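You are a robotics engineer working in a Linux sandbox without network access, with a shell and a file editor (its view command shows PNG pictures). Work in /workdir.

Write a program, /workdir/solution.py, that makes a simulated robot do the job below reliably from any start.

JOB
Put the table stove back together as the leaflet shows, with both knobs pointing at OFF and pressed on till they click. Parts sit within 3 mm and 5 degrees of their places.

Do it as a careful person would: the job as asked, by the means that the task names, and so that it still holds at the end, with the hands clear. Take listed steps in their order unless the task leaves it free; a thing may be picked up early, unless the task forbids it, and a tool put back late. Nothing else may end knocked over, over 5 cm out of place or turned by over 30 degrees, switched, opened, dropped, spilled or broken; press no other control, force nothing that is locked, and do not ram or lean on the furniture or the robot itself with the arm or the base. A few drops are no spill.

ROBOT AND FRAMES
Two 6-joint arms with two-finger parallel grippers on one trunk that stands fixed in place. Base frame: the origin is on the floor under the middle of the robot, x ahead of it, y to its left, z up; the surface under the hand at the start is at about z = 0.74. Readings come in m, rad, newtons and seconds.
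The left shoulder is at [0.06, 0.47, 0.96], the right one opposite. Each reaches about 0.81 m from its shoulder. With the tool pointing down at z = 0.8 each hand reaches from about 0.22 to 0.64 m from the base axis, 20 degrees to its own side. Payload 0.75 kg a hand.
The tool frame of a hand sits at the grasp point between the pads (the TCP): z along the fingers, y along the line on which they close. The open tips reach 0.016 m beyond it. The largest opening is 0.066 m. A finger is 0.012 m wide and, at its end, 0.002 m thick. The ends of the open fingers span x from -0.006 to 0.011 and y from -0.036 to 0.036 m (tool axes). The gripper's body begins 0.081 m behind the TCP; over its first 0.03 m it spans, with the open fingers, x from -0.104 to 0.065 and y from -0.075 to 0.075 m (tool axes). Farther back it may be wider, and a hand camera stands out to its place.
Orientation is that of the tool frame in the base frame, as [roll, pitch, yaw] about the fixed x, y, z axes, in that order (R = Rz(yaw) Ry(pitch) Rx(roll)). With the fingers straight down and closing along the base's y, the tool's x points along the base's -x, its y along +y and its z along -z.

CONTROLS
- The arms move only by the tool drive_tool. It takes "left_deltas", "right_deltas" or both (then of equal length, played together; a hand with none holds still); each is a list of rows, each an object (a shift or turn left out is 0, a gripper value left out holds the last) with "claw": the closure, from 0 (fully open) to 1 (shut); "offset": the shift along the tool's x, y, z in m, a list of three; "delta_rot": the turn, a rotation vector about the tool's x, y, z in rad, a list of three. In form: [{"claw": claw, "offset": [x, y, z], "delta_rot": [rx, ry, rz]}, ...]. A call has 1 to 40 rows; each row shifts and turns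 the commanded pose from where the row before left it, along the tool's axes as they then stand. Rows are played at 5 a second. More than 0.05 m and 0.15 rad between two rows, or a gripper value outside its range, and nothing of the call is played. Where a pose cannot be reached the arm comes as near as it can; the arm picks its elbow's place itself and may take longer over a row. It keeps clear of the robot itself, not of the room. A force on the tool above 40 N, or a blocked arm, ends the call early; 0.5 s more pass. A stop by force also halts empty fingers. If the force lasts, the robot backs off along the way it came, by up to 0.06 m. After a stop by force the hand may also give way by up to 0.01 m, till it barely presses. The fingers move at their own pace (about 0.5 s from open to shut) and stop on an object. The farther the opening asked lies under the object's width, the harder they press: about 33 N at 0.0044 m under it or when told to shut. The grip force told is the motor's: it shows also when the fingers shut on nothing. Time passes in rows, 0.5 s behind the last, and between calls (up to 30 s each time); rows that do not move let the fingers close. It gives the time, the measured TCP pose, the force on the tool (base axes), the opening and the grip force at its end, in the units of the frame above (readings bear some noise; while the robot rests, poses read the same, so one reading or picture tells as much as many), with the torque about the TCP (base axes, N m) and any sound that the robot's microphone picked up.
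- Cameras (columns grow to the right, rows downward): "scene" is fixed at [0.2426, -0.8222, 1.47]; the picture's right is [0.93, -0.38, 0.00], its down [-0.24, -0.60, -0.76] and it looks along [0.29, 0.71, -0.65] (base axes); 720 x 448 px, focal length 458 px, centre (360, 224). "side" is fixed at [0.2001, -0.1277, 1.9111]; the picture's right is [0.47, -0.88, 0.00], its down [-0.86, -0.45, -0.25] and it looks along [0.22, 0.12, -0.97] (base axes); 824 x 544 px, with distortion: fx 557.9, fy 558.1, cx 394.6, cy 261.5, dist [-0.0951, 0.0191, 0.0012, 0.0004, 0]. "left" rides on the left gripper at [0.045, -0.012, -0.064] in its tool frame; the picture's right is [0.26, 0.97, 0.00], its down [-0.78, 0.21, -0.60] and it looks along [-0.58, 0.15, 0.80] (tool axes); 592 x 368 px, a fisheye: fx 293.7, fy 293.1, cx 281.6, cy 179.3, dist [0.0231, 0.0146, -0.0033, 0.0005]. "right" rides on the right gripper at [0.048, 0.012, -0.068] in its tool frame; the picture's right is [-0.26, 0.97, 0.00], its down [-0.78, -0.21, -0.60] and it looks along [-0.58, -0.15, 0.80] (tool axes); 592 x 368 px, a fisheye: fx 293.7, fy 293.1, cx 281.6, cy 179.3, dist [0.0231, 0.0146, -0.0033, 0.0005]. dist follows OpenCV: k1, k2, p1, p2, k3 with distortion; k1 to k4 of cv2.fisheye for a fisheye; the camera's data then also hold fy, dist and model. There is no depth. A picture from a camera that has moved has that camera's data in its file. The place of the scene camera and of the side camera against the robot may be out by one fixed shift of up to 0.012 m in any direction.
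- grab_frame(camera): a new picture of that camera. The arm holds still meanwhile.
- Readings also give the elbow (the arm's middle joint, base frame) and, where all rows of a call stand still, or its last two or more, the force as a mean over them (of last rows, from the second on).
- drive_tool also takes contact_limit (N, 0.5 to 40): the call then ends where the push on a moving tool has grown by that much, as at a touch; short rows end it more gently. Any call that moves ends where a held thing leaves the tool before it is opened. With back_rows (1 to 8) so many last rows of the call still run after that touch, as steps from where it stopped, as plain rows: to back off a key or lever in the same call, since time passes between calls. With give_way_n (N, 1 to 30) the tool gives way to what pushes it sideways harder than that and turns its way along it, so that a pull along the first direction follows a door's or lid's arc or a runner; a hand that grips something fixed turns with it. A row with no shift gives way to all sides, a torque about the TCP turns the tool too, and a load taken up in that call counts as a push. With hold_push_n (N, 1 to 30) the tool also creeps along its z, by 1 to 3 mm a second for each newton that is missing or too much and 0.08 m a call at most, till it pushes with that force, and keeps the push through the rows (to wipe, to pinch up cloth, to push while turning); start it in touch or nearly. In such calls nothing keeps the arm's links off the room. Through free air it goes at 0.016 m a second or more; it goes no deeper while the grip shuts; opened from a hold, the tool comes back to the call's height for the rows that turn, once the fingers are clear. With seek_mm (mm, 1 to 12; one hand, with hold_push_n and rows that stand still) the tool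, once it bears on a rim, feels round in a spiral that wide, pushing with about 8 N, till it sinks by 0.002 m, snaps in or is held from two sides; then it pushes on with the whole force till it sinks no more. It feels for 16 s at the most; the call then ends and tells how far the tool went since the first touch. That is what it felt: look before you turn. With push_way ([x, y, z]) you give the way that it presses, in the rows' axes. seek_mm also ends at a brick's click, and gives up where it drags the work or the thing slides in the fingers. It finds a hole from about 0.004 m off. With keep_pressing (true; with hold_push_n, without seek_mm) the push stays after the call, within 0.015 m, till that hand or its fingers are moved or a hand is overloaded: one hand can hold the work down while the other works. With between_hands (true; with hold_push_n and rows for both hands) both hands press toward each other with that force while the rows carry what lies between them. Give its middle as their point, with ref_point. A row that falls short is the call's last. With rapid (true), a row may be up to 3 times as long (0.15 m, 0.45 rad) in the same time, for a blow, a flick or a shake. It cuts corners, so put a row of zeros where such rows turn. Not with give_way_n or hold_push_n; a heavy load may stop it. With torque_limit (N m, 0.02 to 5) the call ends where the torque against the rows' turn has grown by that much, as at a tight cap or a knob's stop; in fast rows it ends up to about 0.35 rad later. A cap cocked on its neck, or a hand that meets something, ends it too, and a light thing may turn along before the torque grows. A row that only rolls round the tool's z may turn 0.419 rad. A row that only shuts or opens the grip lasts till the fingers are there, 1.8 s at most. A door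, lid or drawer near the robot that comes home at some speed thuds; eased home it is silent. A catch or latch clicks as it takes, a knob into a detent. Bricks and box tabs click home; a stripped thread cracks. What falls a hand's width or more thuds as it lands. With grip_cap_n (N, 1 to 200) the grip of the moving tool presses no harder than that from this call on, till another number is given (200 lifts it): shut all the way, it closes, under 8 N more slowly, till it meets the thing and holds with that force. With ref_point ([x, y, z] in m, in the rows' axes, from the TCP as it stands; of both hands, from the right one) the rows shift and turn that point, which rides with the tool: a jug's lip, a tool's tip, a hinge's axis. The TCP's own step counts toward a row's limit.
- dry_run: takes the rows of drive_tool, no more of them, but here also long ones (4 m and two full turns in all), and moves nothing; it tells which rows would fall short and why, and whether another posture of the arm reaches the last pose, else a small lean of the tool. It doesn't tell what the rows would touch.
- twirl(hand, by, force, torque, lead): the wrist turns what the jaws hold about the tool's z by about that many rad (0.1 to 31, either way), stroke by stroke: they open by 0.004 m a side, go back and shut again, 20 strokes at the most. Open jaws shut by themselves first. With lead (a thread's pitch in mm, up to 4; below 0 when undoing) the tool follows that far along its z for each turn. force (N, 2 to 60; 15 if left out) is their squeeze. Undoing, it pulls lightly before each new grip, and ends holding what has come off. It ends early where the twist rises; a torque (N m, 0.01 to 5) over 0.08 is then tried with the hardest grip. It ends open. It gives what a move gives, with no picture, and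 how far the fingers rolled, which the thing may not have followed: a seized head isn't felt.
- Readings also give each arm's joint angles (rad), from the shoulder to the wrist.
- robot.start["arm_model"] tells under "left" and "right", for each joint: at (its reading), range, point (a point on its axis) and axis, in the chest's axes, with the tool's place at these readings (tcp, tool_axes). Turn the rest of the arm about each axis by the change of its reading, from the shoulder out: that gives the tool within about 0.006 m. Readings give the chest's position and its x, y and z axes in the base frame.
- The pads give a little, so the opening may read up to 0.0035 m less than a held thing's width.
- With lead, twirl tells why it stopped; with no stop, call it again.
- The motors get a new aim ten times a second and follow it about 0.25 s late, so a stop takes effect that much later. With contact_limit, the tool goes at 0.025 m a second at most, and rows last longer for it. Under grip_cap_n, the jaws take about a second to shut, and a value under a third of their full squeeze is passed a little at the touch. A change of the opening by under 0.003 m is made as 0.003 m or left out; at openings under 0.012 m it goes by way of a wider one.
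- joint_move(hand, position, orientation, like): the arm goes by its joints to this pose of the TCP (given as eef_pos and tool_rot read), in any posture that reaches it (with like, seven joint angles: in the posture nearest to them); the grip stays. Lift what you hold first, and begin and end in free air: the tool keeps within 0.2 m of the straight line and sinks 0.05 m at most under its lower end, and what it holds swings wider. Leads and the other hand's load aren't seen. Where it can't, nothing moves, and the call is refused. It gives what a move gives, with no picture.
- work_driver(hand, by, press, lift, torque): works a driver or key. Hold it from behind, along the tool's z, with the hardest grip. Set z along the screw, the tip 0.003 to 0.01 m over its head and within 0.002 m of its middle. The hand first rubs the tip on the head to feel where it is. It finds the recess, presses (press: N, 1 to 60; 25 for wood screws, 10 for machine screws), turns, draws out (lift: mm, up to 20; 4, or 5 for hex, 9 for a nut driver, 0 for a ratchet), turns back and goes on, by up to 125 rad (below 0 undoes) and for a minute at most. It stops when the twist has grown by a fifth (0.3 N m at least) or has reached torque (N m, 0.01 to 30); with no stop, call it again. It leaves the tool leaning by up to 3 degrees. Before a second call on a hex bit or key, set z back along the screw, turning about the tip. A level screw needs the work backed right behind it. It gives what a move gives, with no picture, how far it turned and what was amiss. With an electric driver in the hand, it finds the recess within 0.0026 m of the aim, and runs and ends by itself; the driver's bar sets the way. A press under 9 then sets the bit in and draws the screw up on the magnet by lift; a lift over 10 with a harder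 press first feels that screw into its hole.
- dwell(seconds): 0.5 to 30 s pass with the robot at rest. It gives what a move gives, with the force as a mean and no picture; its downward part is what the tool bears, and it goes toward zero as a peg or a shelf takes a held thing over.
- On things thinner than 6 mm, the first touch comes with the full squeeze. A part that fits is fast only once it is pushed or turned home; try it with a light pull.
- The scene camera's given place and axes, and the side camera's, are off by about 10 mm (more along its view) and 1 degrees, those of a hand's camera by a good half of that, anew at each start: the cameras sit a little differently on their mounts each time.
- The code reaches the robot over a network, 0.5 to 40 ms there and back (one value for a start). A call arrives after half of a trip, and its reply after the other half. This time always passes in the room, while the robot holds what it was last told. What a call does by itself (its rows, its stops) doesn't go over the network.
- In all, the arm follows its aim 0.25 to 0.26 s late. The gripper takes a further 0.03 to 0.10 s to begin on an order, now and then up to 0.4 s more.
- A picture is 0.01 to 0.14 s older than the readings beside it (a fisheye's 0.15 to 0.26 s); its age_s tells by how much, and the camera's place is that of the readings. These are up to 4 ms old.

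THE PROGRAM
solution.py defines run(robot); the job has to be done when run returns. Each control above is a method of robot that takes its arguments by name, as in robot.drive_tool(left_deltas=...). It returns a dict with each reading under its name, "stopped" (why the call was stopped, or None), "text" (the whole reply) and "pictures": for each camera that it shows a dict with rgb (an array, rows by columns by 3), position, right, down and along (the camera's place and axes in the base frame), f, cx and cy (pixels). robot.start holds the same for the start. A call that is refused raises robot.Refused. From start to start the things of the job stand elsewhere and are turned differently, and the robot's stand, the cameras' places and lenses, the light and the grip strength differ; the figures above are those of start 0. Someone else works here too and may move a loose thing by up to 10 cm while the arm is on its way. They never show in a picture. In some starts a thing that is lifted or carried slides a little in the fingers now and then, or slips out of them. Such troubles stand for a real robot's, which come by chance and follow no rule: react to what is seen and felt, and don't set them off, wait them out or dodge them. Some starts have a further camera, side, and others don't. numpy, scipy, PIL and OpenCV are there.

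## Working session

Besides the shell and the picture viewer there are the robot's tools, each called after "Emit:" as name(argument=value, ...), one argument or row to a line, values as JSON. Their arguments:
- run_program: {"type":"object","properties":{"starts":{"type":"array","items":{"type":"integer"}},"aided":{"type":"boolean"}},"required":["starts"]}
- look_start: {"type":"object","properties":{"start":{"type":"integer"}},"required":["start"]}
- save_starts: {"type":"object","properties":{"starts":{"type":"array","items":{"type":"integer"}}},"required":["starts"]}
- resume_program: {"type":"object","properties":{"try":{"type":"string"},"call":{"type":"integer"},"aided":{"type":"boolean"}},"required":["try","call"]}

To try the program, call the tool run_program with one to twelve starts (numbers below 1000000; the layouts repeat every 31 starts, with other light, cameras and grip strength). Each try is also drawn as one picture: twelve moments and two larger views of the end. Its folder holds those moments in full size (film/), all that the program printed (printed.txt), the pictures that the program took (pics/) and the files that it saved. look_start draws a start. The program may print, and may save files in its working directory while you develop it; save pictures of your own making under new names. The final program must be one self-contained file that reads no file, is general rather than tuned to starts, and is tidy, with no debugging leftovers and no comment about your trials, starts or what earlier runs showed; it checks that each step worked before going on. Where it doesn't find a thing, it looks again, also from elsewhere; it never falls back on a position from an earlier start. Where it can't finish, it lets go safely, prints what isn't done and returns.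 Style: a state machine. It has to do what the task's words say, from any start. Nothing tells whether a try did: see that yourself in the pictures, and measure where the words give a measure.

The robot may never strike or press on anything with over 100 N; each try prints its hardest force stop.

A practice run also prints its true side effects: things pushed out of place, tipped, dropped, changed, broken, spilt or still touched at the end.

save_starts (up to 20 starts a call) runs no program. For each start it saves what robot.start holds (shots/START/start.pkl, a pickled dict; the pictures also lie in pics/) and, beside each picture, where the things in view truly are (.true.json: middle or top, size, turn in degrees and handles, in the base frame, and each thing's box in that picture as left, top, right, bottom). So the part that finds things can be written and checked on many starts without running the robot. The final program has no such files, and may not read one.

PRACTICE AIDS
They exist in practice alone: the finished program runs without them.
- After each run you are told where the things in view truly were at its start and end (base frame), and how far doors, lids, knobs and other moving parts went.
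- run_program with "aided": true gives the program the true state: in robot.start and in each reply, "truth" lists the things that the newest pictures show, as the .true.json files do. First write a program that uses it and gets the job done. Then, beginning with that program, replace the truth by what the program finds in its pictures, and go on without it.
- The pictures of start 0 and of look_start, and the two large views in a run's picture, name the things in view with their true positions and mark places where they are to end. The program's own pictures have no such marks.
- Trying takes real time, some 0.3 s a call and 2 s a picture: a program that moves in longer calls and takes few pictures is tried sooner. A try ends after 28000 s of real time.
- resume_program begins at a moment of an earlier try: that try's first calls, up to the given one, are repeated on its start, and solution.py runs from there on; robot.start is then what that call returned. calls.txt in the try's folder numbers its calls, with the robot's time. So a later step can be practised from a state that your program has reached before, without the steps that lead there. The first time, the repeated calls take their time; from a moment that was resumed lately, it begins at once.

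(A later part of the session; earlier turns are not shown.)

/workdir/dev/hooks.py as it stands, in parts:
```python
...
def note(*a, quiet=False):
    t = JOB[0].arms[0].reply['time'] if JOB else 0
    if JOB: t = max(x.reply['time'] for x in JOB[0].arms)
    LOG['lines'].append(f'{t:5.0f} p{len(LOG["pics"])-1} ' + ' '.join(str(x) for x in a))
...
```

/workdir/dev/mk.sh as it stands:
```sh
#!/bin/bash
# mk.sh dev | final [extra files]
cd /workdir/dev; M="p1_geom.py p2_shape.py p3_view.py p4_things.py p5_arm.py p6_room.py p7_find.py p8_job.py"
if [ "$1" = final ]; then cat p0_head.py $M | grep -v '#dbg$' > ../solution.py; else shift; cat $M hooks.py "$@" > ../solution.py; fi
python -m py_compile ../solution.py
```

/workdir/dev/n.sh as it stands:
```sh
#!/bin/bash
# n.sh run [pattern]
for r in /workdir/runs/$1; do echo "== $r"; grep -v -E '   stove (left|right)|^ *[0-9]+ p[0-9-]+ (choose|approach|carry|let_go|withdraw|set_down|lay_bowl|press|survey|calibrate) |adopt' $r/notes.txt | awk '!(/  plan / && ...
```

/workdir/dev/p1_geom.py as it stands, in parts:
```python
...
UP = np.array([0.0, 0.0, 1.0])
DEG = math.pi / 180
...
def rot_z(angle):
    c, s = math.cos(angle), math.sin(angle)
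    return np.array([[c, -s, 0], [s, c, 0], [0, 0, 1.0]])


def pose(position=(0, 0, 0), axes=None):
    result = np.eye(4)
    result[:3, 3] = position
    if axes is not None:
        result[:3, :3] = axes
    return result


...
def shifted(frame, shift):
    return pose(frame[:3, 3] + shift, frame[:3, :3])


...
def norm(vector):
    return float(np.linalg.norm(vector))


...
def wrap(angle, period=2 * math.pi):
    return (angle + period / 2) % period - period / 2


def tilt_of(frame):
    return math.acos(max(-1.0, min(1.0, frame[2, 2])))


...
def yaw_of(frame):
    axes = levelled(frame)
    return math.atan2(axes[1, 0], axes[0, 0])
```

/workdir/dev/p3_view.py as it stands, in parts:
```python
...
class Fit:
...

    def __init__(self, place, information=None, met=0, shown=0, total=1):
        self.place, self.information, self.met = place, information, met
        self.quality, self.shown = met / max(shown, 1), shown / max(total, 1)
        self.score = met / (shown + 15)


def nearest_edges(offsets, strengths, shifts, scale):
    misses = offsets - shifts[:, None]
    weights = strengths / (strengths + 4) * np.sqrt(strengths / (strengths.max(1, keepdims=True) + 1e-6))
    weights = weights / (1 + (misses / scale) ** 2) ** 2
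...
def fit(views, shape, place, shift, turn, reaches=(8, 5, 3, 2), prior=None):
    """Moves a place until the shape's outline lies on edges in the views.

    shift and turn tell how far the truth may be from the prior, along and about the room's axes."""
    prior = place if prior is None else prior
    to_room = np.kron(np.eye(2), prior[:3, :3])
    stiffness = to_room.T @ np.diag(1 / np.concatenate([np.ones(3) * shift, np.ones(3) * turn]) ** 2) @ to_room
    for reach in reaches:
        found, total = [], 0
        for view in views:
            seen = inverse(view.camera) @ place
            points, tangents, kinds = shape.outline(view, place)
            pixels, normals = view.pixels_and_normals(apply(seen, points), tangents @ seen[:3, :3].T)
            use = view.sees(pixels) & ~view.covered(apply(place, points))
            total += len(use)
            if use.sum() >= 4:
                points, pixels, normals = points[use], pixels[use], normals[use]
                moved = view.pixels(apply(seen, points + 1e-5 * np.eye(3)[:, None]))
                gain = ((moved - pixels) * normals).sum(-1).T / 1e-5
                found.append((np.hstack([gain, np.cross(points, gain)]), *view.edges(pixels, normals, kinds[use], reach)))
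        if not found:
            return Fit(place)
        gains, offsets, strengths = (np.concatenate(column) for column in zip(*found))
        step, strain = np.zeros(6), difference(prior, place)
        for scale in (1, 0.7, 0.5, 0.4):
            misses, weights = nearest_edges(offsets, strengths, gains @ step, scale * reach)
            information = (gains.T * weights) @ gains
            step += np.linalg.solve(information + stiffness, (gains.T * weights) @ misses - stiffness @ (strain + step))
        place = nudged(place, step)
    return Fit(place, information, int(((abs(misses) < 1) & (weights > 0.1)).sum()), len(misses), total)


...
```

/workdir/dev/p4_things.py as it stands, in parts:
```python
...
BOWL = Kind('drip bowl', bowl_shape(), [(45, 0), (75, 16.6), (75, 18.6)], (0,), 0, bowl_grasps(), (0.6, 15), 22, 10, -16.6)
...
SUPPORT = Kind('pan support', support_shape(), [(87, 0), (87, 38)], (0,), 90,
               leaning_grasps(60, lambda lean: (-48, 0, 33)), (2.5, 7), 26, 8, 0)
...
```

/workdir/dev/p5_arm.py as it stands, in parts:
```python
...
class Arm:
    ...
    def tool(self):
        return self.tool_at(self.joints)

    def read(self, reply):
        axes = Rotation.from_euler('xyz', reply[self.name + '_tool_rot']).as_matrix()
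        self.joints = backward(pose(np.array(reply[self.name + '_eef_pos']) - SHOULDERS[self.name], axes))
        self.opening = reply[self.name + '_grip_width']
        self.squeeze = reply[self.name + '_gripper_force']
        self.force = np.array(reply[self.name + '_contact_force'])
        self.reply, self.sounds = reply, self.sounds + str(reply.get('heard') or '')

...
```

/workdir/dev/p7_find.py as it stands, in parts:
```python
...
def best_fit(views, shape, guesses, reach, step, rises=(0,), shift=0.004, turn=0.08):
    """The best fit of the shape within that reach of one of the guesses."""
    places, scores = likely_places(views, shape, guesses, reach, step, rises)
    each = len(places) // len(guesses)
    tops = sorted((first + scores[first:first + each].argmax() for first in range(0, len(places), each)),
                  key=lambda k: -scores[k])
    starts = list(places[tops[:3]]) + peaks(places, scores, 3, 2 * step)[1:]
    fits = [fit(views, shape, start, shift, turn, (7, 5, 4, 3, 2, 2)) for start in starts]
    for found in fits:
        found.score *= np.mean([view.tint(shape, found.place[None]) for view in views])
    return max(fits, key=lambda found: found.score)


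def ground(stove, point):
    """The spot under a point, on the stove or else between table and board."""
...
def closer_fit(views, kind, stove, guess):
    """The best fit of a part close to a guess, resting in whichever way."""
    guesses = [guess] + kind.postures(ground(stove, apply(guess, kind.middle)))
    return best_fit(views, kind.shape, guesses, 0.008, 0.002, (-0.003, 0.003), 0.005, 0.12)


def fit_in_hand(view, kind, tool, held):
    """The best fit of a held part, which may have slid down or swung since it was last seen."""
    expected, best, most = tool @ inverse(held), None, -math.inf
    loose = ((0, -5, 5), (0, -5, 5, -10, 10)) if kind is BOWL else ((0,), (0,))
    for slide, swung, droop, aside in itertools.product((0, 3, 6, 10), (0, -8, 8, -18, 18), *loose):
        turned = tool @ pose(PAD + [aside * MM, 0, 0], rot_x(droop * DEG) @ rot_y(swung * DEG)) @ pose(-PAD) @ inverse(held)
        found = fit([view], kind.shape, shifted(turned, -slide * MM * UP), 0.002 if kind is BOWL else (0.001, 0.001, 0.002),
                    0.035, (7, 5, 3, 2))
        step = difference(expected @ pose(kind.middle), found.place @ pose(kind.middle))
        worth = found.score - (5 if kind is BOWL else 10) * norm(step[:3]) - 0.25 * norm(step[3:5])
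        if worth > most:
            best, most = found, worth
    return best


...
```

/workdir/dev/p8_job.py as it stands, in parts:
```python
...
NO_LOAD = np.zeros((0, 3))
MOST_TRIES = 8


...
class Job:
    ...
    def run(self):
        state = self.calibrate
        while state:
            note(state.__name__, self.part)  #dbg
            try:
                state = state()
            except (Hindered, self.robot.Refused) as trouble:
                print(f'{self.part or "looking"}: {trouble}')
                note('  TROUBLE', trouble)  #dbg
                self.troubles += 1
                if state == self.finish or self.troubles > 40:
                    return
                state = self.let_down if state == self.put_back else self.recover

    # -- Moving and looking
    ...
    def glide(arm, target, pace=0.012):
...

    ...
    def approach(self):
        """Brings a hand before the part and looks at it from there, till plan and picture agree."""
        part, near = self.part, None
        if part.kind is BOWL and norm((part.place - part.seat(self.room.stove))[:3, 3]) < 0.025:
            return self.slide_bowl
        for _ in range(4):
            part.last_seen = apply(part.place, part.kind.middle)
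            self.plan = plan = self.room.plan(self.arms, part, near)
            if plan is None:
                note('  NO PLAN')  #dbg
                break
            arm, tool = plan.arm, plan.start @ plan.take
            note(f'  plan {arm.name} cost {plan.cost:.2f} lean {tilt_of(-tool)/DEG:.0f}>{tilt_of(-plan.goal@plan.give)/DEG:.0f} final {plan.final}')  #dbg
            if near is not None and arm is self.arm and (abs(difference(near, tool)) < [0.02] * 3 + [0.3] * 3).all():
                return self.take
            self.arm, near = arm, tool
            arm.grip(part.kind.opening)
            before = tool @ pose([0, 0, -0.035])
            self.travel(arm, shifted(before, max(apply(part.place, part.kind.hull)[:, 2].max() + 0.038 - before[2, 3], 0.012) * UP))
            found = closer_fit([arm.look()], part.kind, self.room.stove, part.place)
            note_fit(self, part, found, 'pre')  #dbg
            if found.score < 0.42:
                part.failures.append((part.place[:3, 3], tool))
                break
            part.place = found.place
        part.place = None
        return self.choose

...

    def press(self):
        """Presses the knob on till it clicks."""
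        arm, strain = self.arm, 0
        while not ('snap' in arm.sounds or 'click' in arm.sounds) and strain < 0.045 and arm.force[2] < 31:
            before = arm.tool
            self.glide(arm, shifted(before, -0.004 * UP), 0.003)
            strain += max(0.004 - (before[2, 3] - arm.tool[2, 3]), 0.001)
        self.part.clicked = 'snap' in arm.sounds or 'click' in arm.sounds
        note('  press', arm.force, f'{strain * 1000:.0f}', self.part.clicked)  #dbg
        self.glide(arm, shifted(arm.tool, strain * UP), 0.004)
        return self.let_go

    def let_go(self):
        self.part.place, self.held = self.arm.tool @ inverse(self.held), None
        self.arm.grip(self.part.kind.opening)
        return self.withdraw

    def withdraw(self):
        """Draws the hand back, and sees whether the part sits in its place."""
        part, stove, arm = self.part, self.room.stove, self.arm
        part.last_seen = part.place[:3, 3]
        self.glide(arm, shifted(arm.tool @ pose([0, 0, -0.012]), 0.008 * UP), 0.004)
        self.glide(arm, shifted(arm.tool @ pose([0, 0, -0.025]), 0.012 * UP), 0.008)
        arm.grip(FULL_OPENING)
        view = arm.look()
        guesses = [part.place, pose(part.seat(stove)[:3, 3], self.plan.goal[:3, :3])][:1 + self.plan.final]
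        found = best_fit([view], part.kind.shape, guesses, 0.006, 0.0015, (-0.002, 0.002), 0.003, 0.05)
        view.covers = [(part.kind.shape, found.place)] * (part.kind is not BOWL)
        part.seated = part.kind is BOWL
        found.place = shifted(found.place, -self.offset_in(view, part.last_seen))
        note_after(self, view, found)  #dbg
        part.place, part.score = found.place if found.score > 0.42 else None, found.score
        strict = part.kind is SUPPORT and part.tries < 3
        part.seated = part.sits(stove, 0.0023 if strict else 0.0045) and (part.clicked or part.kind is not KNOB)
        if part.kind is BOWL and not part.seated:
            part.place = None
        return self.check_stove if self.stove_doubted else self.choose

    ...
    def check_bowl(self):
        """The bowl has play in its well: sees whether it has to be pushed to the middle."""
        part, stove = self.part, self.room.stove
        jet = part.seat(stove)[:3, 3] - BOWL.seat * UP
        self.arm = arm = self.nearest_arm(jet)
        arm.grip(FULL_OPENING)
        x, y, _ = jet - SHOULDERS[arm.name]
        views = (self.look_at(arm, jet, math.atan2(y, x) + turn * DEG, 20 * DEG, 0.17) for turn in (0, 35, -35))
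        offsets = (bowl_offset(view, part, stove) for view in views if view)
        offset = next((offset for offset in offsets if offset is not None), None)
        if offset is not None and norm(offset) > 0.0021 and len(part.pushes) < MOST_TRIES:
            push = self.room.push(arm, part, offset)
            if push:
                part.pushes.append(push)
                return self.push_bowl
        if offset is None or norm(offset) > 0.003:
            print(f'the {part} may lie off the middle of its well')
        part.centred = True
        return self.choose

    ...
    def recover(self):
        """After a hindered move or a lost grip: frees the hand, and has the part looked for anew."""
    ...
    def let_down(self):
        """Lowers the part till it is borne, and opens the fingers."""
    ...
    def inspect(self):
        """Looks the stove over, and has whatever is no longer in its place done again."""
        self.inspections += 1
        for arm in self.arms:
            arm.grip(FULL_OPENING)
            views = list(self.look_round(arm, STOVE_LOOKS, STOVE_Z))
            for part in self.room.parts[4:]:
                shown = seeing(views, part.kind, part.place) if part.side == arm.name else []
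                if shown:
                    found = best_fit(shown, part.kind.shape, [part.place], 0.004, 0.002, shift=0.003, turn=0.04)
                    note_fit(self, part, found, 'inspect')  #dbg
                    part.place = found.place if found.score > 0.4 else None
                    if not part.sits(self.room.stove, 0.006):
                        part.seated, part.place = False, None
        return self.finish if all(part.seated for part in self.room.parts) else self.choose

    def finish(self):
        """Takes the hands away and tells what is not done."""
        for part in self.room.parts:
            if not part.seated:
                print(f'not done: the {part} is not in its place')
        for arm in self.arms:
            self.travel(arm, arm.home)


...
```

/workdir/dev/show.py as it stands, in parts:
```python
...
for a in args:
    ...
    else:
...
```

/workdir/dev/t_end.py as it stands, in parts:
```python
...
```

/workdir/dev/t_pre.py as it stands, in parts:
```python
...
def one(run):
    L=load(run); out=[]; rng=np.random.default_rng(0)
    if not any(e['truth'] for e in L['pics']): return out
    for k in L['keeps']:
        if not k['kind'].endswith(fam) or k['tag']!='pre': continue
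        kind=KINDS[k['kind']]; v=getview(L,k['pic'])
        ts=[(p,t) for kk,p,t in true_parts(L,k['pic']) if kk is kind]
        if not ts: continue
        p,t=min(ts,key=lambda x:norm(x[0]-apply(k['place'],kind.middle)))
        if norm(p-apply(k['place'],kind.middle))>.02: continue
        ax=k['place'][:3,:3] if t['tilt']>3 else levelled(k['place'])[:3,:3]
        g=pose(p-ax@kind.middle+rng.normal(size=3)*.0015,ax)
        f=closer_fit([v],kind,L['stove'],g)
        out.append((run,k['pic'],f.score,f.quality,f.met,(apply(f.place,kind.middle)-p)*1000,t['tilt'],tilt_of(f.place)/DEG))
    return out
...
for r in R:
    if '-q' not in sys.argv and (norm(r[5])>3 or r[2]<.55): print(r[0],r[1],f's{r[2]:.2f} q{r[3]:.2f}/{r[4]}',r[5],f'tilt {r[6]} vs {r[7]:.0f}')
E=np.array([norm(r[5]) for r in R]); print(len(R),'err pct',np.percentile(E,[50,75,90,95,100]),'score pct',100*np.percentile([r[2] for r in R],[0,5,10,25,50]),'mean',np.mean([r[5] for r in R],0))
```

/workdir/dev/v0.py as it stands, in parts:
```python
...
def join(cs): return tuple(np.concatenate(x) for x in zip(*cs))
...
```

View /tmp/a.png

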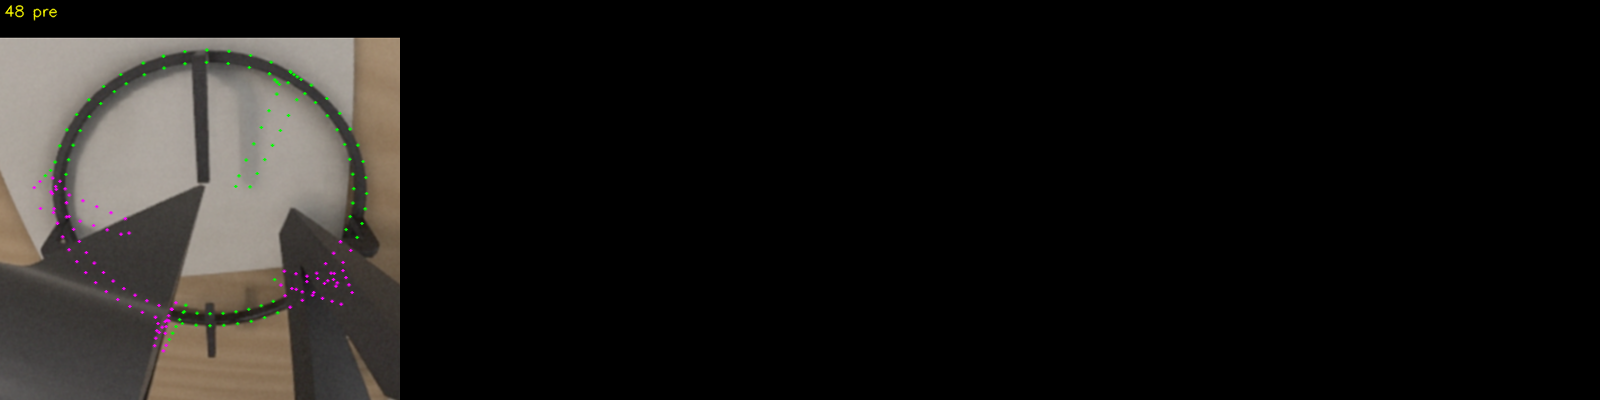

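```bash
cd /workdir/dev; python - <<'E'
s=open('t_pre.py').read()
s=s.replace("t['tilt'],tilt_of(f.place)/DEG))","t['tilt'],tilt_of(f.place)/DEG,wrap(yaw_of(f.place)-(t['yaw']+90)*DEG,kind.repeat)/DEG if kind.repeat else 0))")
s=s.replace("(norm(r[5])>3 or r[2]<.55)","(norm(r[5])>3 or r[2]<.55 or abs(r[8])>3)").replace("vs {r[7]:.0f}')","vs {r[7]:.0f} yaw {r[8]:.0f}')")
s=s.replace("'mean',","'yaw',np.percentile([abs(r[8]) for r in R],[50,90,100]),'tilt',np.percentile([abs(r[6]-r[7]) for r in R],[50,90,100]),'mean',")
open('t_pre.py','w').write(s)
E
cd ..; export OMP_NUM_THREADS=1; for f in support knob cap burner bowl; do echo $f; python dev/t_pre.py '02[0-9],030' $f -q; done
cd dev; python - <<'E'
s=open('p7_find.py').read()
s=s.replace('''    return max(fits, key=lambda found: found.score)


def ground''','''    strains = [8 * abs(found.place[2, 3] - start[2, 3]) + 0.2 * norm(found.place[:3, 2] - start[:3, 2])
               for found, start in zip(fits, starts)]
    return fits[np.argmax([found.score - strain for found, strain in zip(fits, strains)])]


def ground''')
s=s.replace('''    return best_fit(views, kind.shape, guesses, 0.008, 0.002, (-0.003, 0.003), 0.005, 0.12)
''','''    found = best_fit(views, kind.shape, guesses, 0.008, 0.002, (-0.003, 0.003), 0.005, 0.12)
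    if kind is SUPPORT:
        turned = [found.place @ pose(axes=rot_z(yaw)) for yaw in np.arange(0, kind.repeat, 2 * DEG)]
        found = max(found, best_fit(views, kind.shape, turned, 0, 0.002), key=lambda found: found.score)
    return found
''')
s=s.replace('''    for slide, swung, droop, aside in itertools.product((0, 3, 6, 10), (0, -8, 8, -18, 18), *loose):''','''    swings, turn = ((0,), 0.015) if kind.family in ('cap', 'knob') else ((0, -8, 8, -18, 18), 0.035)
    for slide, swung, droop, aside in itertools.product((0, 3, 6, 10), swings, *loose):''')
s=s.replace('''0.002 if kind is BOWL else (0.001, 0.001, 0.002),
                    0.035, (7, 5, 3, 2))''','''0.002 if kind is BOWL else 0.0013, turn, (7, 5, 3, 2))''')
open('p7_find.py','w').write(s)
s=open('p8_job.py').read()
a=s.index('    def press(self)'); b=s.index('    def let_go(')
s=s[:a]+'''    def press(self):
        """Presses the knob on till it clicks."""
        arm, part, strain = self.arm, self.part, 0
        while True:
            part.clicked |= 'snap' in arm.sounds or 'click' in arm.sounds
            if part.clicked or strain > 0.045 or arm.force[2] > 31:
                break
            before = arm.tool
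            self.glide(arm, shifted(before, -0.004 * UP), 0.003)
            strain += max(0.004 - (before[2, 3] - arm.tool[2, 3]), 0.001)
        note('  press', arm.force, f'{strain * 1000:.0f}', part.clicked)  #dbg
        self.glide(arm, shifted(arm.tool, strain * UP), 0.004)
        return self.let_go

'''+s[b:]
open('p8_job.py','w').write(s)
E
cd ..; for f in support knob cap burner bowl; do echo $f; python dev/t_pre.py '02[0-9],030' $f; done
```

```text
support
76 err pct [1.6 2.2 2.7 3.  4.4] score pct [63.5 67.3 68.3 71.1 74. ] yaw [ 0.3  0.8 25.3] tilt [0.2 0.4 0.8] mean [-0.6 -0.2  1.1]
knob
65 err pct [1.3 1.6 2.5 2.6 3.2] score pct [58.7 60.8 61.1 63.3 66. ] yaw [0.8 1.8 2.2] tilt [1.2 2.9 4.1] mean [ 0.  -0.2  0.1]
cap
71 err pct [1.  1.6 2.3 2.9 3.4] score pct [37.4 43.3 44.2 62.6 72.1] yaw [0. 0. 0.] tilt [ 0.9  1.7 34.9] mean [ 0.1 -0.2 -0.9]
burner
71 err pct [1.3 1.9 3.5 3.9 4.6] score pct [54.2 59.5 62.4 66.7 70. ] yaw [0. 0. 0.] tilt [0.5 1.  1.8] mean [-0.4 -0.5 -0.6]
bowl
85 err pct [1.4 1.9 2.2 2.5 5.5] score pct [52.  63.1 66.2 68.2 71.8] yaw [0. 0. 0.] tilt [0.3 0.8 2.5] mean [-0.7 -0.4  0.2]
support
022_start6 46 s0.74 q0.84/95 [-3.5  1.4  2.3] tilt 4 vs 4 yaw 1
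022_start6 50 s0.74 q0.85/84 [ 2.7 -0.9  1.5] tilt 0 vs 0 yaw 1
023_start4 50 s0.69 q0.79/83 [ 1.9 -0.3  2.4] tilt 0 vs 0 yaw 0
023_start9 46 s0.68 q0.76/102 [-4.1  0.7  0.1] tilt 4 vs 4 yaw 0
023_start9 50 s0.70 q0.78/109 [-3.5 -0.3  0.2] tilt 0 vs 0 yaw -0
76 err pct [1.6 2.2 2.7 3.1 4.4] score pct [63.6 67.8 68.6 71.1 74.2] yaw [0.3 0.8 1.2] tilt [0.2 0.4 0.8] mean [-0.6 -0.2  1.1]
knob
022_start6 54 s0.72 q0.89/57 [ 1.4 -2.8 -0.6] tilt 0 vs 1 yaw -1
030_start26 67 s0.67 q0.86/55 [ 0.7  0.9 -2.9] tilt 0 vs 3 yaw -1
65 err pct [1.2 1.7 2.4 2.8 3.2] score pct [57.4 58.8 60.8 62.3 65.8] yaw [0.7 1.5 2.2] tilt [1.2 2.9 4.1] mean [-0.  -0.3  0.3]
cap
022_start6 38 s0.76 q0.93/65 [ 0.4 -2.7 -1.3] tilt 0 vs 1 yaw 0
023_start10 38 s0.67 q0.87/45 [ 0.4  2.5 -2.3] tilt 0 vs 35 yaw 0
023_start4 38 s0.67 q0.81/59 [ 0.4 -0.6 -3. ] tilt 0 vs 1 yaw 0
028_start10 46 s0.44 q0.68/49 [ 0.4 -0.  -0.6] tilt 0 vs 1 yaw 0
028_start10 49 s0.43 q0.67/48 [ 0.5  0.  -0.8] tilt 0 vs 1 yaw 0
028_start10 52 s0.43 q0.67/48 [ 0.4  0.2 -0.5] tilt 0 vs 1 yaw 0
028_start10 55 s0.37 q0.67/48 [ 0.2  0.3 -0.7] tilt 0 vs 1 yaw 0
028_start10 58 s0.42 q0.65/47 [ 0.4  0.3 -0.7] tilt 0 vs 1 yaw 0
028_start10 66 s0.43 q0.67/48 [ 0.7  0.2 -0.6] tilt 0 vs 1 yaw 0
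030_start10 48 s0.43 q0.67/48 [ 0.1  0.1 -0.8] tilt 0 vs 1 yaw 0
030_start18 46 s0.43 q0.66/47 [ 0.4  0.2 -1.8] tilt 0 vs 2 yaw 0
030_start26 42 s0.76 q0.93/63 [-0.9 -2.9  0. ] tilt 0 vs 2 yaw 0
71 err pct [1.  1.6 2.  2.9 3.4] score pct [37.4 43.3 44.2 62.3 72.1] yaw [0. 0. 0.] tilt [ 0.9  1.5 34.9] mean [ 0.1 -0.2 -0.8]
burner
021_start17 43 s0.72 q0.87/65 [-0.5 -3.8 -0.2] tilt 17 vs 18 yaw 0
022_start11 30 s0.70 q0.82/70 [-1.7 -3.1  0.1] tilt 79 vs 80 yaw 0
022_start15 33 s0.73 q0.86/72 [-2.8 -3.7 -0.2] tilt 80 vs 81 yaw 0
022_start17 30 s0.69 q0.83/63 [ 0.  -3.6 -0.2] tilt 17 vs 17 yaw 0
022_start6 30 s0.69 q0.81/68 [-1.5 -4.  -1.3] tilt 79 vs 80 yaw 0
023_start11 30 s0.67 q0.79/68 [-1.8 -3.2 -0.1] tilt 79 vs 80 yaw 0
023_start9 30 s0.69 q0.82/61 [-2.8 -3.1 -0.6] tilt 0 vs 0 yaw 0
030_start26 33 s0.67 q0.79/62 [-3.4 -1.8 -0.6] tilt 70 vs 70 yaw 0
030_start26 37 s0.54 q0.68/39 [-0.3 -0.5  0.1] tilt 0 vs 2 yaw 0
71 err pct [1.3 1.9 3.5 3.9 4.6] score pct [54.2 59.3 62.4 66.7 69.2] yaw [0. 0. 0.] tilt [0.5 0.9 1.8] mean [-0.4 -0.5 -0.6]
bowl
020_start3 22 s0.52 q0.59/65 [-0.5  0.2 -2.1] tilt 0 vs 2 yaw 0
022_start6 22 s0.66 q0.76/81 [-2.2 -3.4  1.2] tilt 0 vs 0 yaw 0
023_start9 22 s0.72 q0.80/99 [-4.9 -2.4 -0.2] tilt 0 vs 0 yaw 0
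85 err pct [1.4 1.9 2.2 2.5 5.5] score pct [52.  63.1 65.9 68.2 71.8] yaw [0. 0. 0.] tilt [0.3 0.8 2.5] mean [-0.7 -0.4  0.2]
```

```bash
cd /workdir/dev; python show.py 028_start10 46 55 030_start18 46 023_start10 38 -c
```

```text
(no output)
```

View /tmp/a.png

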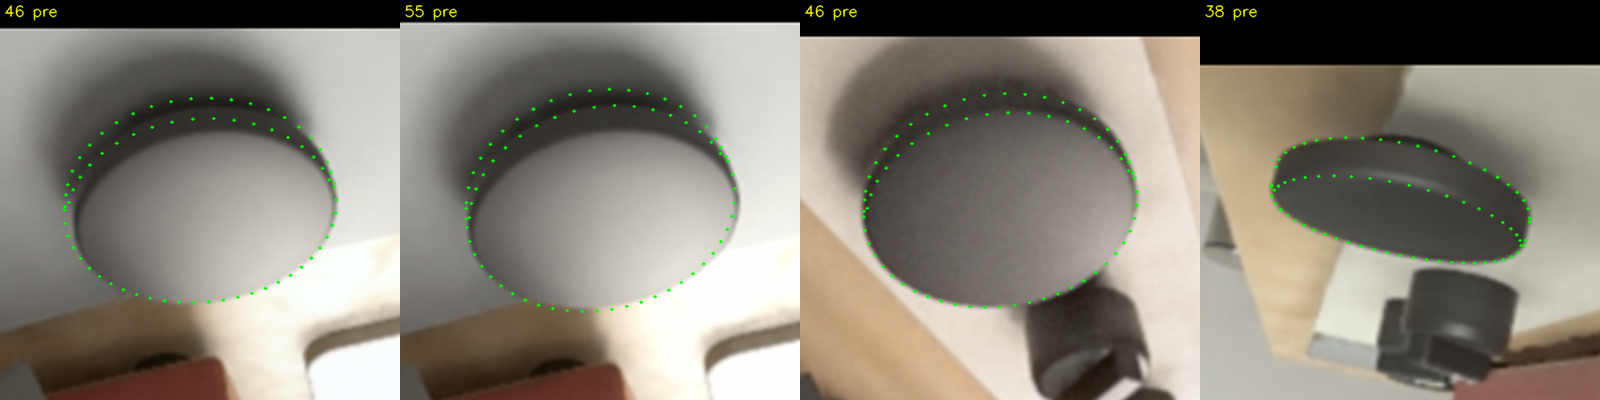

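```bash
cd /workdir; grep -E ' (pre|inspect) .* s0\.[0-4]' runs/02[3-9]_start*/notes.txt runs/030_start*/notes.txt | sed -E 's/ +/ /g; s/runs.//; s/.notes.txt//' | cut -c1-150; grep -h -E ' after q0\.[0-5]' runs/02[3-9]_start*/notes.txt runs/030_start*/notes.txt | sed -E 's/ +/ /g'| cut -c1-150
```

```text
028_start10: 524 p46 pre right large cap s0.31 q0.58/30 at [-140.8 -305.8 -52.3] tilt 3 moved [ 1.6 -3.4 1.4]
028_start10: 548 p49 pre right large cap s0.31 q0.48/25 at [-140.7 -313.9 -52. ] tilt 19 moved [ 0.5 -12.3 2.9]
028_start10: 572 p52 pre right large cap s0.35 q0.54/28 at [-141.6 -304. -54. ] tilt 7 moved [-0.2 -2.2 0.6]
028_start10: 596 p55 pre right large cap s0.36 q0.56/29 at [-140.9 -302. -56. ] tilt 8 moved [ 0.6 -0.2 -1. ]
028_start10: 620 p58 pre right large cap s0.32 q0.50/26 at [-140.7 -301.7 -56.1] tilt 8 moved [ 0.7 -0.2 -1.3]
028_start10: 681 p66 pre right large cap s0.36 q0.56/29 at [-140.4 -301.9 -56.2] tilt 8 moved [ 1.8 -0.1 -2.4]
028_start12: 815 p72 inspect right large cap s0.49 q0.59/48 at [ 24.2 -122.6 19.3] tilt 2 moved [-1.3 -0.1 1.8]
028_start13: 506 p47 pre right large cap s0.01 q0.02/1 at [-216.2 -90.8 -60.2] tilt 0 moved [-8.9 -7.4 -5.8]
028_start13: 878 p77 inspect right large cap s0.46 q0.54/44 at [ 25.3 -122.2 19.8] tilt 3 moved [-1.1 0.1 2.6]
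028_start19: 728 p67 inspect right large cap s0.44 q0.52/45 at [ 25.5 -121.8 18.8] tilt 3 moved [-0.7 0.4 2. ]
030_start10: 512 p48 pre right large cap s0.43 q0.67/48 at [-141.4 -301.8 -53.8] tilt 1 moved [ 1.6 0.2 -0.6]
030_start18: 511 p46 pre right large cap s0.43 q0.66/47 at [-218.1 -83.7 -54.9] tilt 2 moved [ 1. 0.8 -1.1]
030_start18: 1115 p93 inspect right large cap s0.49 q0.59/44 at [ 26.2 -123.9 18.2] tilt 3 moved [-0.5 -0.6 1.7]
030_start20: 1149 p99 inspect right large cap s0.43 q0.49/56 at [ 24.8 -123.6 19.5] tilt 3 moved [-1.1 -1.1 1.6]
030_start25: 987 p82 inspect right large cap s0.47 q0.53/62 at [ 25. -122.8 19.7] tilt 2 moved [-1.3 -0.1 2.1]
030_start27: 820 p71 inspect right large cap s0.45 q0.55/40 at [ 25.9 -122.9 19. ] tilt 4 moved [0.3 0.1 1.6]
030_start28: 904 p80 inspect right large cap s0.46 q0.52/66 at [ 25.4 -123.4 19.1] tilt 1 moved [-0.5 -0.7 1.8]
030_start30: 823 p70 inspect right large cap s0.49 q0.59/44 at [ 25.5 -123. 17.8] tilt 1 moved [-0.3 -0. -0.1]
 223 p25 after q0.57/77 [-6.1 -6.7 1.5] tilt 4.3 yaw -110.0 TRUE [-8.2 -5.4 4.3] tilt 6 yaw 88 z -23
 351 p36 after q0.50/73 [ 5.1 -14.2 13.1] tilt 1.4 yaw -80.0 TRUE [ 4.8 -13.6 17.3] tilt 3 yaw 56 z -5
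 337 p33 after q0.54/52 [26.5 0.8 10.1] tilt 1.2 yaw -10.0 TRUE [23.8 -1.6 17.3] tilt 1 yaw -26 z -1
```

```bash
cd /workdir; export OMP_NUM_THREADS=1; python dev/t_end.py 030; python dev/t_end.py 028;  python dev/t_end.py 029; cd dev; ./n.sh '030_start2[37]' 'bowl|push|end miss|release|after'  | cut -c1-170 | head -60
```

```text
drip bowl 20 mean [-0.1  0.1] r [0.4 0.4 0.4 0.4 0.4 1.1 1.1 1.1 1.1 1.1 1.2 1.2 1.2 1.2 1.4 1.4 2.  2.4 2.6 3.4]
burner 20 mean [-0.1 -0.1] r [0.4 0.4 0.4 0.4 0.4 0.4 0.4 0.4 0.4 0.4 0.4 0.4 0.4 0.4 0.4 0.6 0.6 1.1 1.4 1.4]
burner cap 20 mean [-0.1  0. ] r [0.4 0.4 0.4 0.4 0.4 0.4 0.4 0.4 0.4 0.4 0.4 0.4 0.6 0.6 0.6 1.1 1.1 1.4 1.4 1.4]
pan support 18 mean [-0.6  0.2] r [0.4 0.4 0.4 0.4 0.4 1.1 1.1 1.1 1.2 1.2 1.2 1.4 1.4 1.4 1.4 1.4 2.  2. ]
stove knob 15 mean [-0.   0.1] r [0. 0. 0. 0. 0. 0. 0. 0. 0. 0. 0. 0. 0. 1. 1.]
[[ 0.   0.   0.   0.  -0.  -0.  -1.   2.  -1.   1.   1.  -1.  -1.  -0.   1.  -1.  -1.  -0.  -1.  -0. ]
 [-0.4  0.4 -0.4  2.4 -1.4  1.4  0.6  0.4 -0.4 -0.6 -0.4  0.4 -0.4  3.4 -0.4 -0.6  0.6  0.4 -2.4  0.4]]
drip bowl 10 mean [-0.2  0.2] r [0.4 0.6 0.6 1.1 1.2 1.2 1.4 1.7 1.7 1.7]
burner 10 mean [-0.2  0.1] r [0.4 0.4 0.4 0.4 0.4 0.4 0.4 0.4 1.1 1.2]
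burner cap 9 mean [-0.3  0.4] r [0.4 0.4 0.4 0.4 0.6 0.6 1.1 1.2 1.2]
pan support 8 mean [-0.3  0.2] r [0.4 0.6 1.1 1.1 1.1 1.1 1.4 2. ]
stove knob 8 mean [-0.  -0.2] r [0. 0. 0. 0. 0. 0. 1. 1.]
[[ 1.  -1.  -1.  -0.  -1.   1.  -1.   0.  -0.  -0. ]
 [-1.4  0.4 -1.4  0.4  0.6  1.4  0.6  1.4  0.6 -0.6]]
drip bowl 8 mean [-0.5  0.6] r [1.1 1.2 1.4 1.4 1.7 1.7 2.1 2.4]
[[-0.   1.  -1.   0.  -1.   1.  -2.  -2. ]
 [-1.4  1.4  0.6  1.4 -0.4  1.4  0.6  1.4]]
== /workdir/runs/030_start23
p22 pre left drip bowl s0.79 q0.96/69 at [-180.2 391.1 -51.6] tilt 1 moved [0.2 -0.1 -0.4]
p22 take left drip bowl
p24 end miss [-1.1 -0.3 -0.1] w 7.8 far [0.2 -1. 0.]
p24 release F [-4.4 -0.6 4.7] [-2.2 0.7 0.3] [12.2 -3.3 -4.8]
p25 after q0.73/70 [-1.3 1.3 0.5] tilt 0.5 yaw -170.0 TRUE [-0.2 0.6 -0.7] tilt 0 yaw 12 z -17
p25 check_bowl left drip bowl
p26 bowl q0.77/103 jet q0.95/21 [-0.6 0.7] [-0.7 -0.1 0.] TRUE [-0.2 0.6 -0.7] tilt 0 yaw 12 z -17
p27 pre right drip bowl s0.79 q0.91/96 at [-151.8 -365. -50.6] tilt 0 moved [0.9 0.1 -1.]
p27 take right drip bowl
p29 end miss [-0.2 -0.5 -0.1] w 6.5 far [1. 0.3 0.]
p29 release F [-0.6 -0.2 3.7] [-2.3 -3.3 4.4] [8.1 5.9 -0.9]
p30 after q0.87/122 [2.1 -0.8 0.3] tilt 0.3 yaw -80.0 TRUE [2.8 0.4 -0.7] tilt 0 yaw 55 z -17
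p30 check_bowl right drip bowl
p31 bowl q0.71/92 jet q0.73/16 [2. 0.1] [-0. -1. 0.1] TRUE [2.8 0.4 -0.7] tilt 0 yaw 55 z -17
p35 after q0.91/60 [0.7 0. -0.3] tilt 0.2 yaw -30.0 TRUE [0.8 0.6 -0.5] tilt 0 yaw -20 z -23
p43 after q0.89/56 [0.8 0.6 -0.3] tilt 0.2 yaw 40.0 TRUE [0.8 1.4 -0.5] tilt 0 yaw 113 z -23
p47 after q0.94/67 [0.7 0. -0.6] tilt 0.8 yaw -30.0 TRUE [0.8 -0.4 -0.] tilt 0 yaw 127 z 11
p51 after q0.87/62 [0.7 -0.1 -0.7] tilt 0.4 yaw 40.0 TRUE [0.8 0.4 -0.] tilt 0 yaw 1 z 11
p55 after q0.78/101 [-1. -0.3 0.7] tilt 0.3 yaw -45.1 TRUE [-1.2 -0.4 -0.] tilt 0 yaw -135 z 0
p59 after q0.81/115 [0.3 0.3 0.9] tilt 0.1 yaw 45.2 TRUE [0.8 1.4 -0.] tilt 0 yaw 45 z 0
== /workdir/runs/030_start27
p22 pre left drip bowl s0.67 q0.81/57 at [-173.6 397.9 -51.4] tilt 1 moved [0.2 0.5 -0.7]
p22 take left drip bowl
p24 end miss [0.2 -0.2 0.8] w 7.8 far [0.2 -1. 0.]
p24 release F [-3.6 1.3 3.9] [4.4 -1.2 3.3] [13.6 -5.4 -3.4]
p25 after q0.69/66 [-0.7 0.3 0.4] tilt 0.4 yaw -170.0 TRUE [-0.2 -0.4 -0.7] tilt 0 yaw 95 z -17
p25 check_bowl left drip bowl
p26 bowl q0.74/98 jet q0.82/18 [-0.2 -0.5] [-0.9 0.4 0.2] TRUE [-0.2 -0.4 -0.7] tilt 0 yaw 95 z -17
p27 pre right drip bowl s0.71 q0.86/60 at [-183.4 -436.2 -51.1] tilt 1 moved [-0.4 -0.4 -0.4]
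p27 take right drip bowl
p29 end miss [0.1 -0.4 1.2] w 6.6 far [0.1 1. 0.]
p29 release F [-4.9 -1.2 3.4] [-5.6 -2.2 4.2] [11.3 6.7 -1.9]
p30 after q0.82/74 [0.6 2.4 -0.6] tilt 0.6 yaw -10.0 TRUE [0.8 3.4 -0.7] tilt 0 yaw -176 z -17
p30 check_bowl right drip bowl
p31 bowl q0.74/93 jet q0.86/19 [0.7 1.9] [-0.6 -0.5 0.5] TRUE [0.8 3.4 -0.7] tilt 0 yaw -176 z -17
p35 after q0.89/62 [0.2 -0.8 -0.1] tilt 0.2 yaw -30.1 TRUE [0.8 -0.4 -0.5] tilt 0 yaw 32 z -23
p43 after q0.87/54 [0.6 0.6 -0.3] tilt 0.5 yaw 40.0 TRUE [0.8 1.4 -0.5] tilt 0 yaw -66 z -23
p47 after q0.93/66 [-0.2 -0.2 -0.7] tilt 1.4 yaw -30.0 TRUE [-0.2 -0.4 -0.] tilt 0 yaw 18 z 11
p51 after q0.86/61 [0.3 -0.5 -0.6] tilt 0.8 yaw 29.6 TRUE [0.8 0.4 -0.] tilt 0 yaw -34 z 11
p55 after q0.87/109 [-0.6 0. 0.7] tilt 0.3 yaw -44.9 TRUE [-0.2 0.6 -0.] tilt 0 yaw -135 z 0
p59 after q0.80/99 [0.1 -0.6 1.1] tilt 0.3 yaw 45.4 TRUE [0.8 0.4 -0.] tilt 0 yaw 45 z 0
p63 after q0.70/45 [-0.9 0.1 0.7] tilt 1.3 yaw -0.6 TRUE [0.8 -0.1 -0.] tilt 0 yaw 0 z 1
p67 after q0.72/46 [-0.3 0. -0.2] tilt 1.3 yaw -0.6 TRUE [0.8 0.1 -0.] tilt 0 yaw -1 z 1
```

```bash
cd /workdir; grep -h -E 'bowl q|pushing' runs/02[6-9]_start*/notes.txt runs/030_start*/notes.txt | python -c "
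import sys,re,numpy as np
R=[];seq=[]
for l in sys.stdin:
    if 'pushing' in l: seq.append('P'); continue
    b=re.findall(r'\[([^\]]*)\]',l)
    if len(b)<3: continue
    m=np.array(b[0].split(),float); t=np.array(b[2].split(),float)[:2]-[.8,0]; q=re.findall(r'q([0-9.]+)',l)
    if min(map(float,q))>.5: R.append((*m,*t)); seq.append(f'{np.hypot(*m):.1f}/{np.hypot(*t):.1f}')
R=np.array(R); d=R[:,2:]-R[:,:2]; print(len(R),'mean',d.mean(0),'sd',d.std(0))
u=R[:,:2]/np.linalg.norm(R[:,:2],axis=1)[:,None]; m=np.linalg.norm(R[:,:2],axis=1); al=(R[:,2:]*u).sum(1)
for lo,hi in ((0,1),(1,1.5),(1.5,2.1),(2.1,2.8),(2.8,5)):
    k=(m>=lo)&(m<hi); print(lo,hi,k.sum(),m[k].mean().round(2),al[k].mean().round(2),(al[k]-m[k]).std().round(2))
print(' '.join(seq))
"
```

```text
108 mean [-0.36944444  0.16018519] sd [0.33539869 0.50952771]
0 1 37 0.65 0.6 0.58
1 1.5 21 1.18 1.2 0.37
1.5 2.1 23 1.84 1.94 0.59
2.1 2.8 23 2.33 2.37 0.32
2.8 5 4 3.36 3.14 0.23
1.8/2.4 P 1.1/1.1 P 1.0/1.1 P 0.8/1.2 P 1.0/1.4 P 2.2/2.6 P 2.3/1.9 P 0.9/0.6 P 0.9/0.6 P 0.6/0.4 P 1.6/1.7 P 2.0/2.1 P 3.4/3.1 1.1/1.7 P 1.1/1.7 P 2.1/2.4 P 2.1/2.1 P 2.3/2.4 P 2.2/2.1 P 0.9/1.7 P 0.6/0.4 P 0.5/1.4 P 1.2/1.2 P 2.1/3.1 P 2.1/2.1 P 2.1/2.6 1.6/2.6 P 1.8/2.6 P 1.7/2.6 P 0.9/0.6 P 2.5/2.6 P 2.1/1.6 P 2.7/3.1 P 1.6/1.1 P 1.5/1.2 P 1.4/1.1 P 0.9/1.4 P 0.5/0.4 P 2.0/1.9 0.6/0.4 P 0.6/0.4 P 0.8/1.4 P 1.3/1.2 P 0.8/1.7 P 2.1/1.2 P 0.7/1.7 P 0.1/0.4 P 1.4/1.7 P 0.8/0.4 P 0.2/0.4 P 0.6/1.1 P 0.7/1.7 1.2/1.7 2.0/2.4 P 0.8/1.1 1.9/2.6 P 1.1/1.7 0.5/0.4 2.4/2.4 P 0.4/1.2 2.4/2.4 P 2.0/1.9 P 1.3/1.4 0.9/1.2 1.6/1.4 1.0/0.6 1.0/0.6 1.2/1.4 1.7/1.7 3.0/3.1 P 0.7/1.2 1.1/1.4 1.0/1.1 0.9/1.7 3.8/3.3 P 2.2/2.1 P 2.2/2.0 P 1.9/2.1 3.3/3.1 P 1.9/2.4 0.3/0.4 2.3/2.4 P 0.4/0.4 2.7/2.4 P 2.3/2.4 P 0.5/0.4 1.1/1.4 1.2/1.4 1.8/2.4 0.9/1.2 2.0/2.0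 0.7/1.1 1.6/0.6 1.2/1.1 2.4/2.6 P 0.7/1.1 0.5/1.1 2.0/3.4 1.7/1.1 0.9/1.2 2.6/2.6 P 0.7/1.2 0.3/0.4 2.2/2.6 P 2.3/2.6 P 1.9/2.6 2.5/2.6 P 0.4/0.4
```

```bash
cd /workdir/dev; python - <<'E'
s=open('p3_view.py').read()
s=s.replace('''        self.score = met / (shown + 15)
''','''        self.score = met / (shown + 15)

    @property
    def convincing(self):
        return self.score > 0.33 and self.quality > 0.5
''')
s=s.replace("self.quality, self.shown = met / max(shown, 1), shown / max(total, 1)","self.quality = met / max(shown, 1)")
s=s.replace("met=0, shown=0, total=1):","met=0, shown=0):").replace("found, total = [], 0","found = []").replace("            total += len(use)\n","").replace("len(misses), total)","len(misses))")
open('p3_view.py','w').write(s)
s=open('p8_job.py').read()
s=s.replace("if found.score < 0.42:","if not found.convincing:").replace("found.place if found.score > 0.42 else None","found.place if found.convincing else None")
s=s.replace("found.place if found.score > 0.4 else None","found.place if found.score > 0.25 else None")
s=s.replace("norm(offset) > 0.0021","norm(offset) > 0.0018")
s=s.replace('''                if state == self.finish or self.troubles > 40:
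                    return
                state = self.let_down if state == self.put_back else self.recover
''','''                if state == self.finish:
                    return
                state = self.finish if self.troubles > MOST_TROUBLES else self.let_down if state == self.put_back else self.recover
''').replace("MOST_TRIES = 8\n","MOST_TRIES, MOST_TROUBLES = 8, 40\n")
s=s.replace('''        """Takes the hands away and tells what is not done."""
        for part in self.room.parts:
            if not part.seated:
                print(f'not done: the {part} is not in its place')
''','''        """Tells what is not done, lets go, and takes the hands away."""
        for part in self.room.parts:
            if not part.seated:
                print(f'not done: the {part} is not in its place')
        if self.held is not None:
            self.let_down()
            self.recover()
''')
open('p8_job.py','w').write(s)
E
grep -n "\.shown" p*.py hooks.py t_*.py | head; ./mk.sh dev
```

```text
(no output)
```

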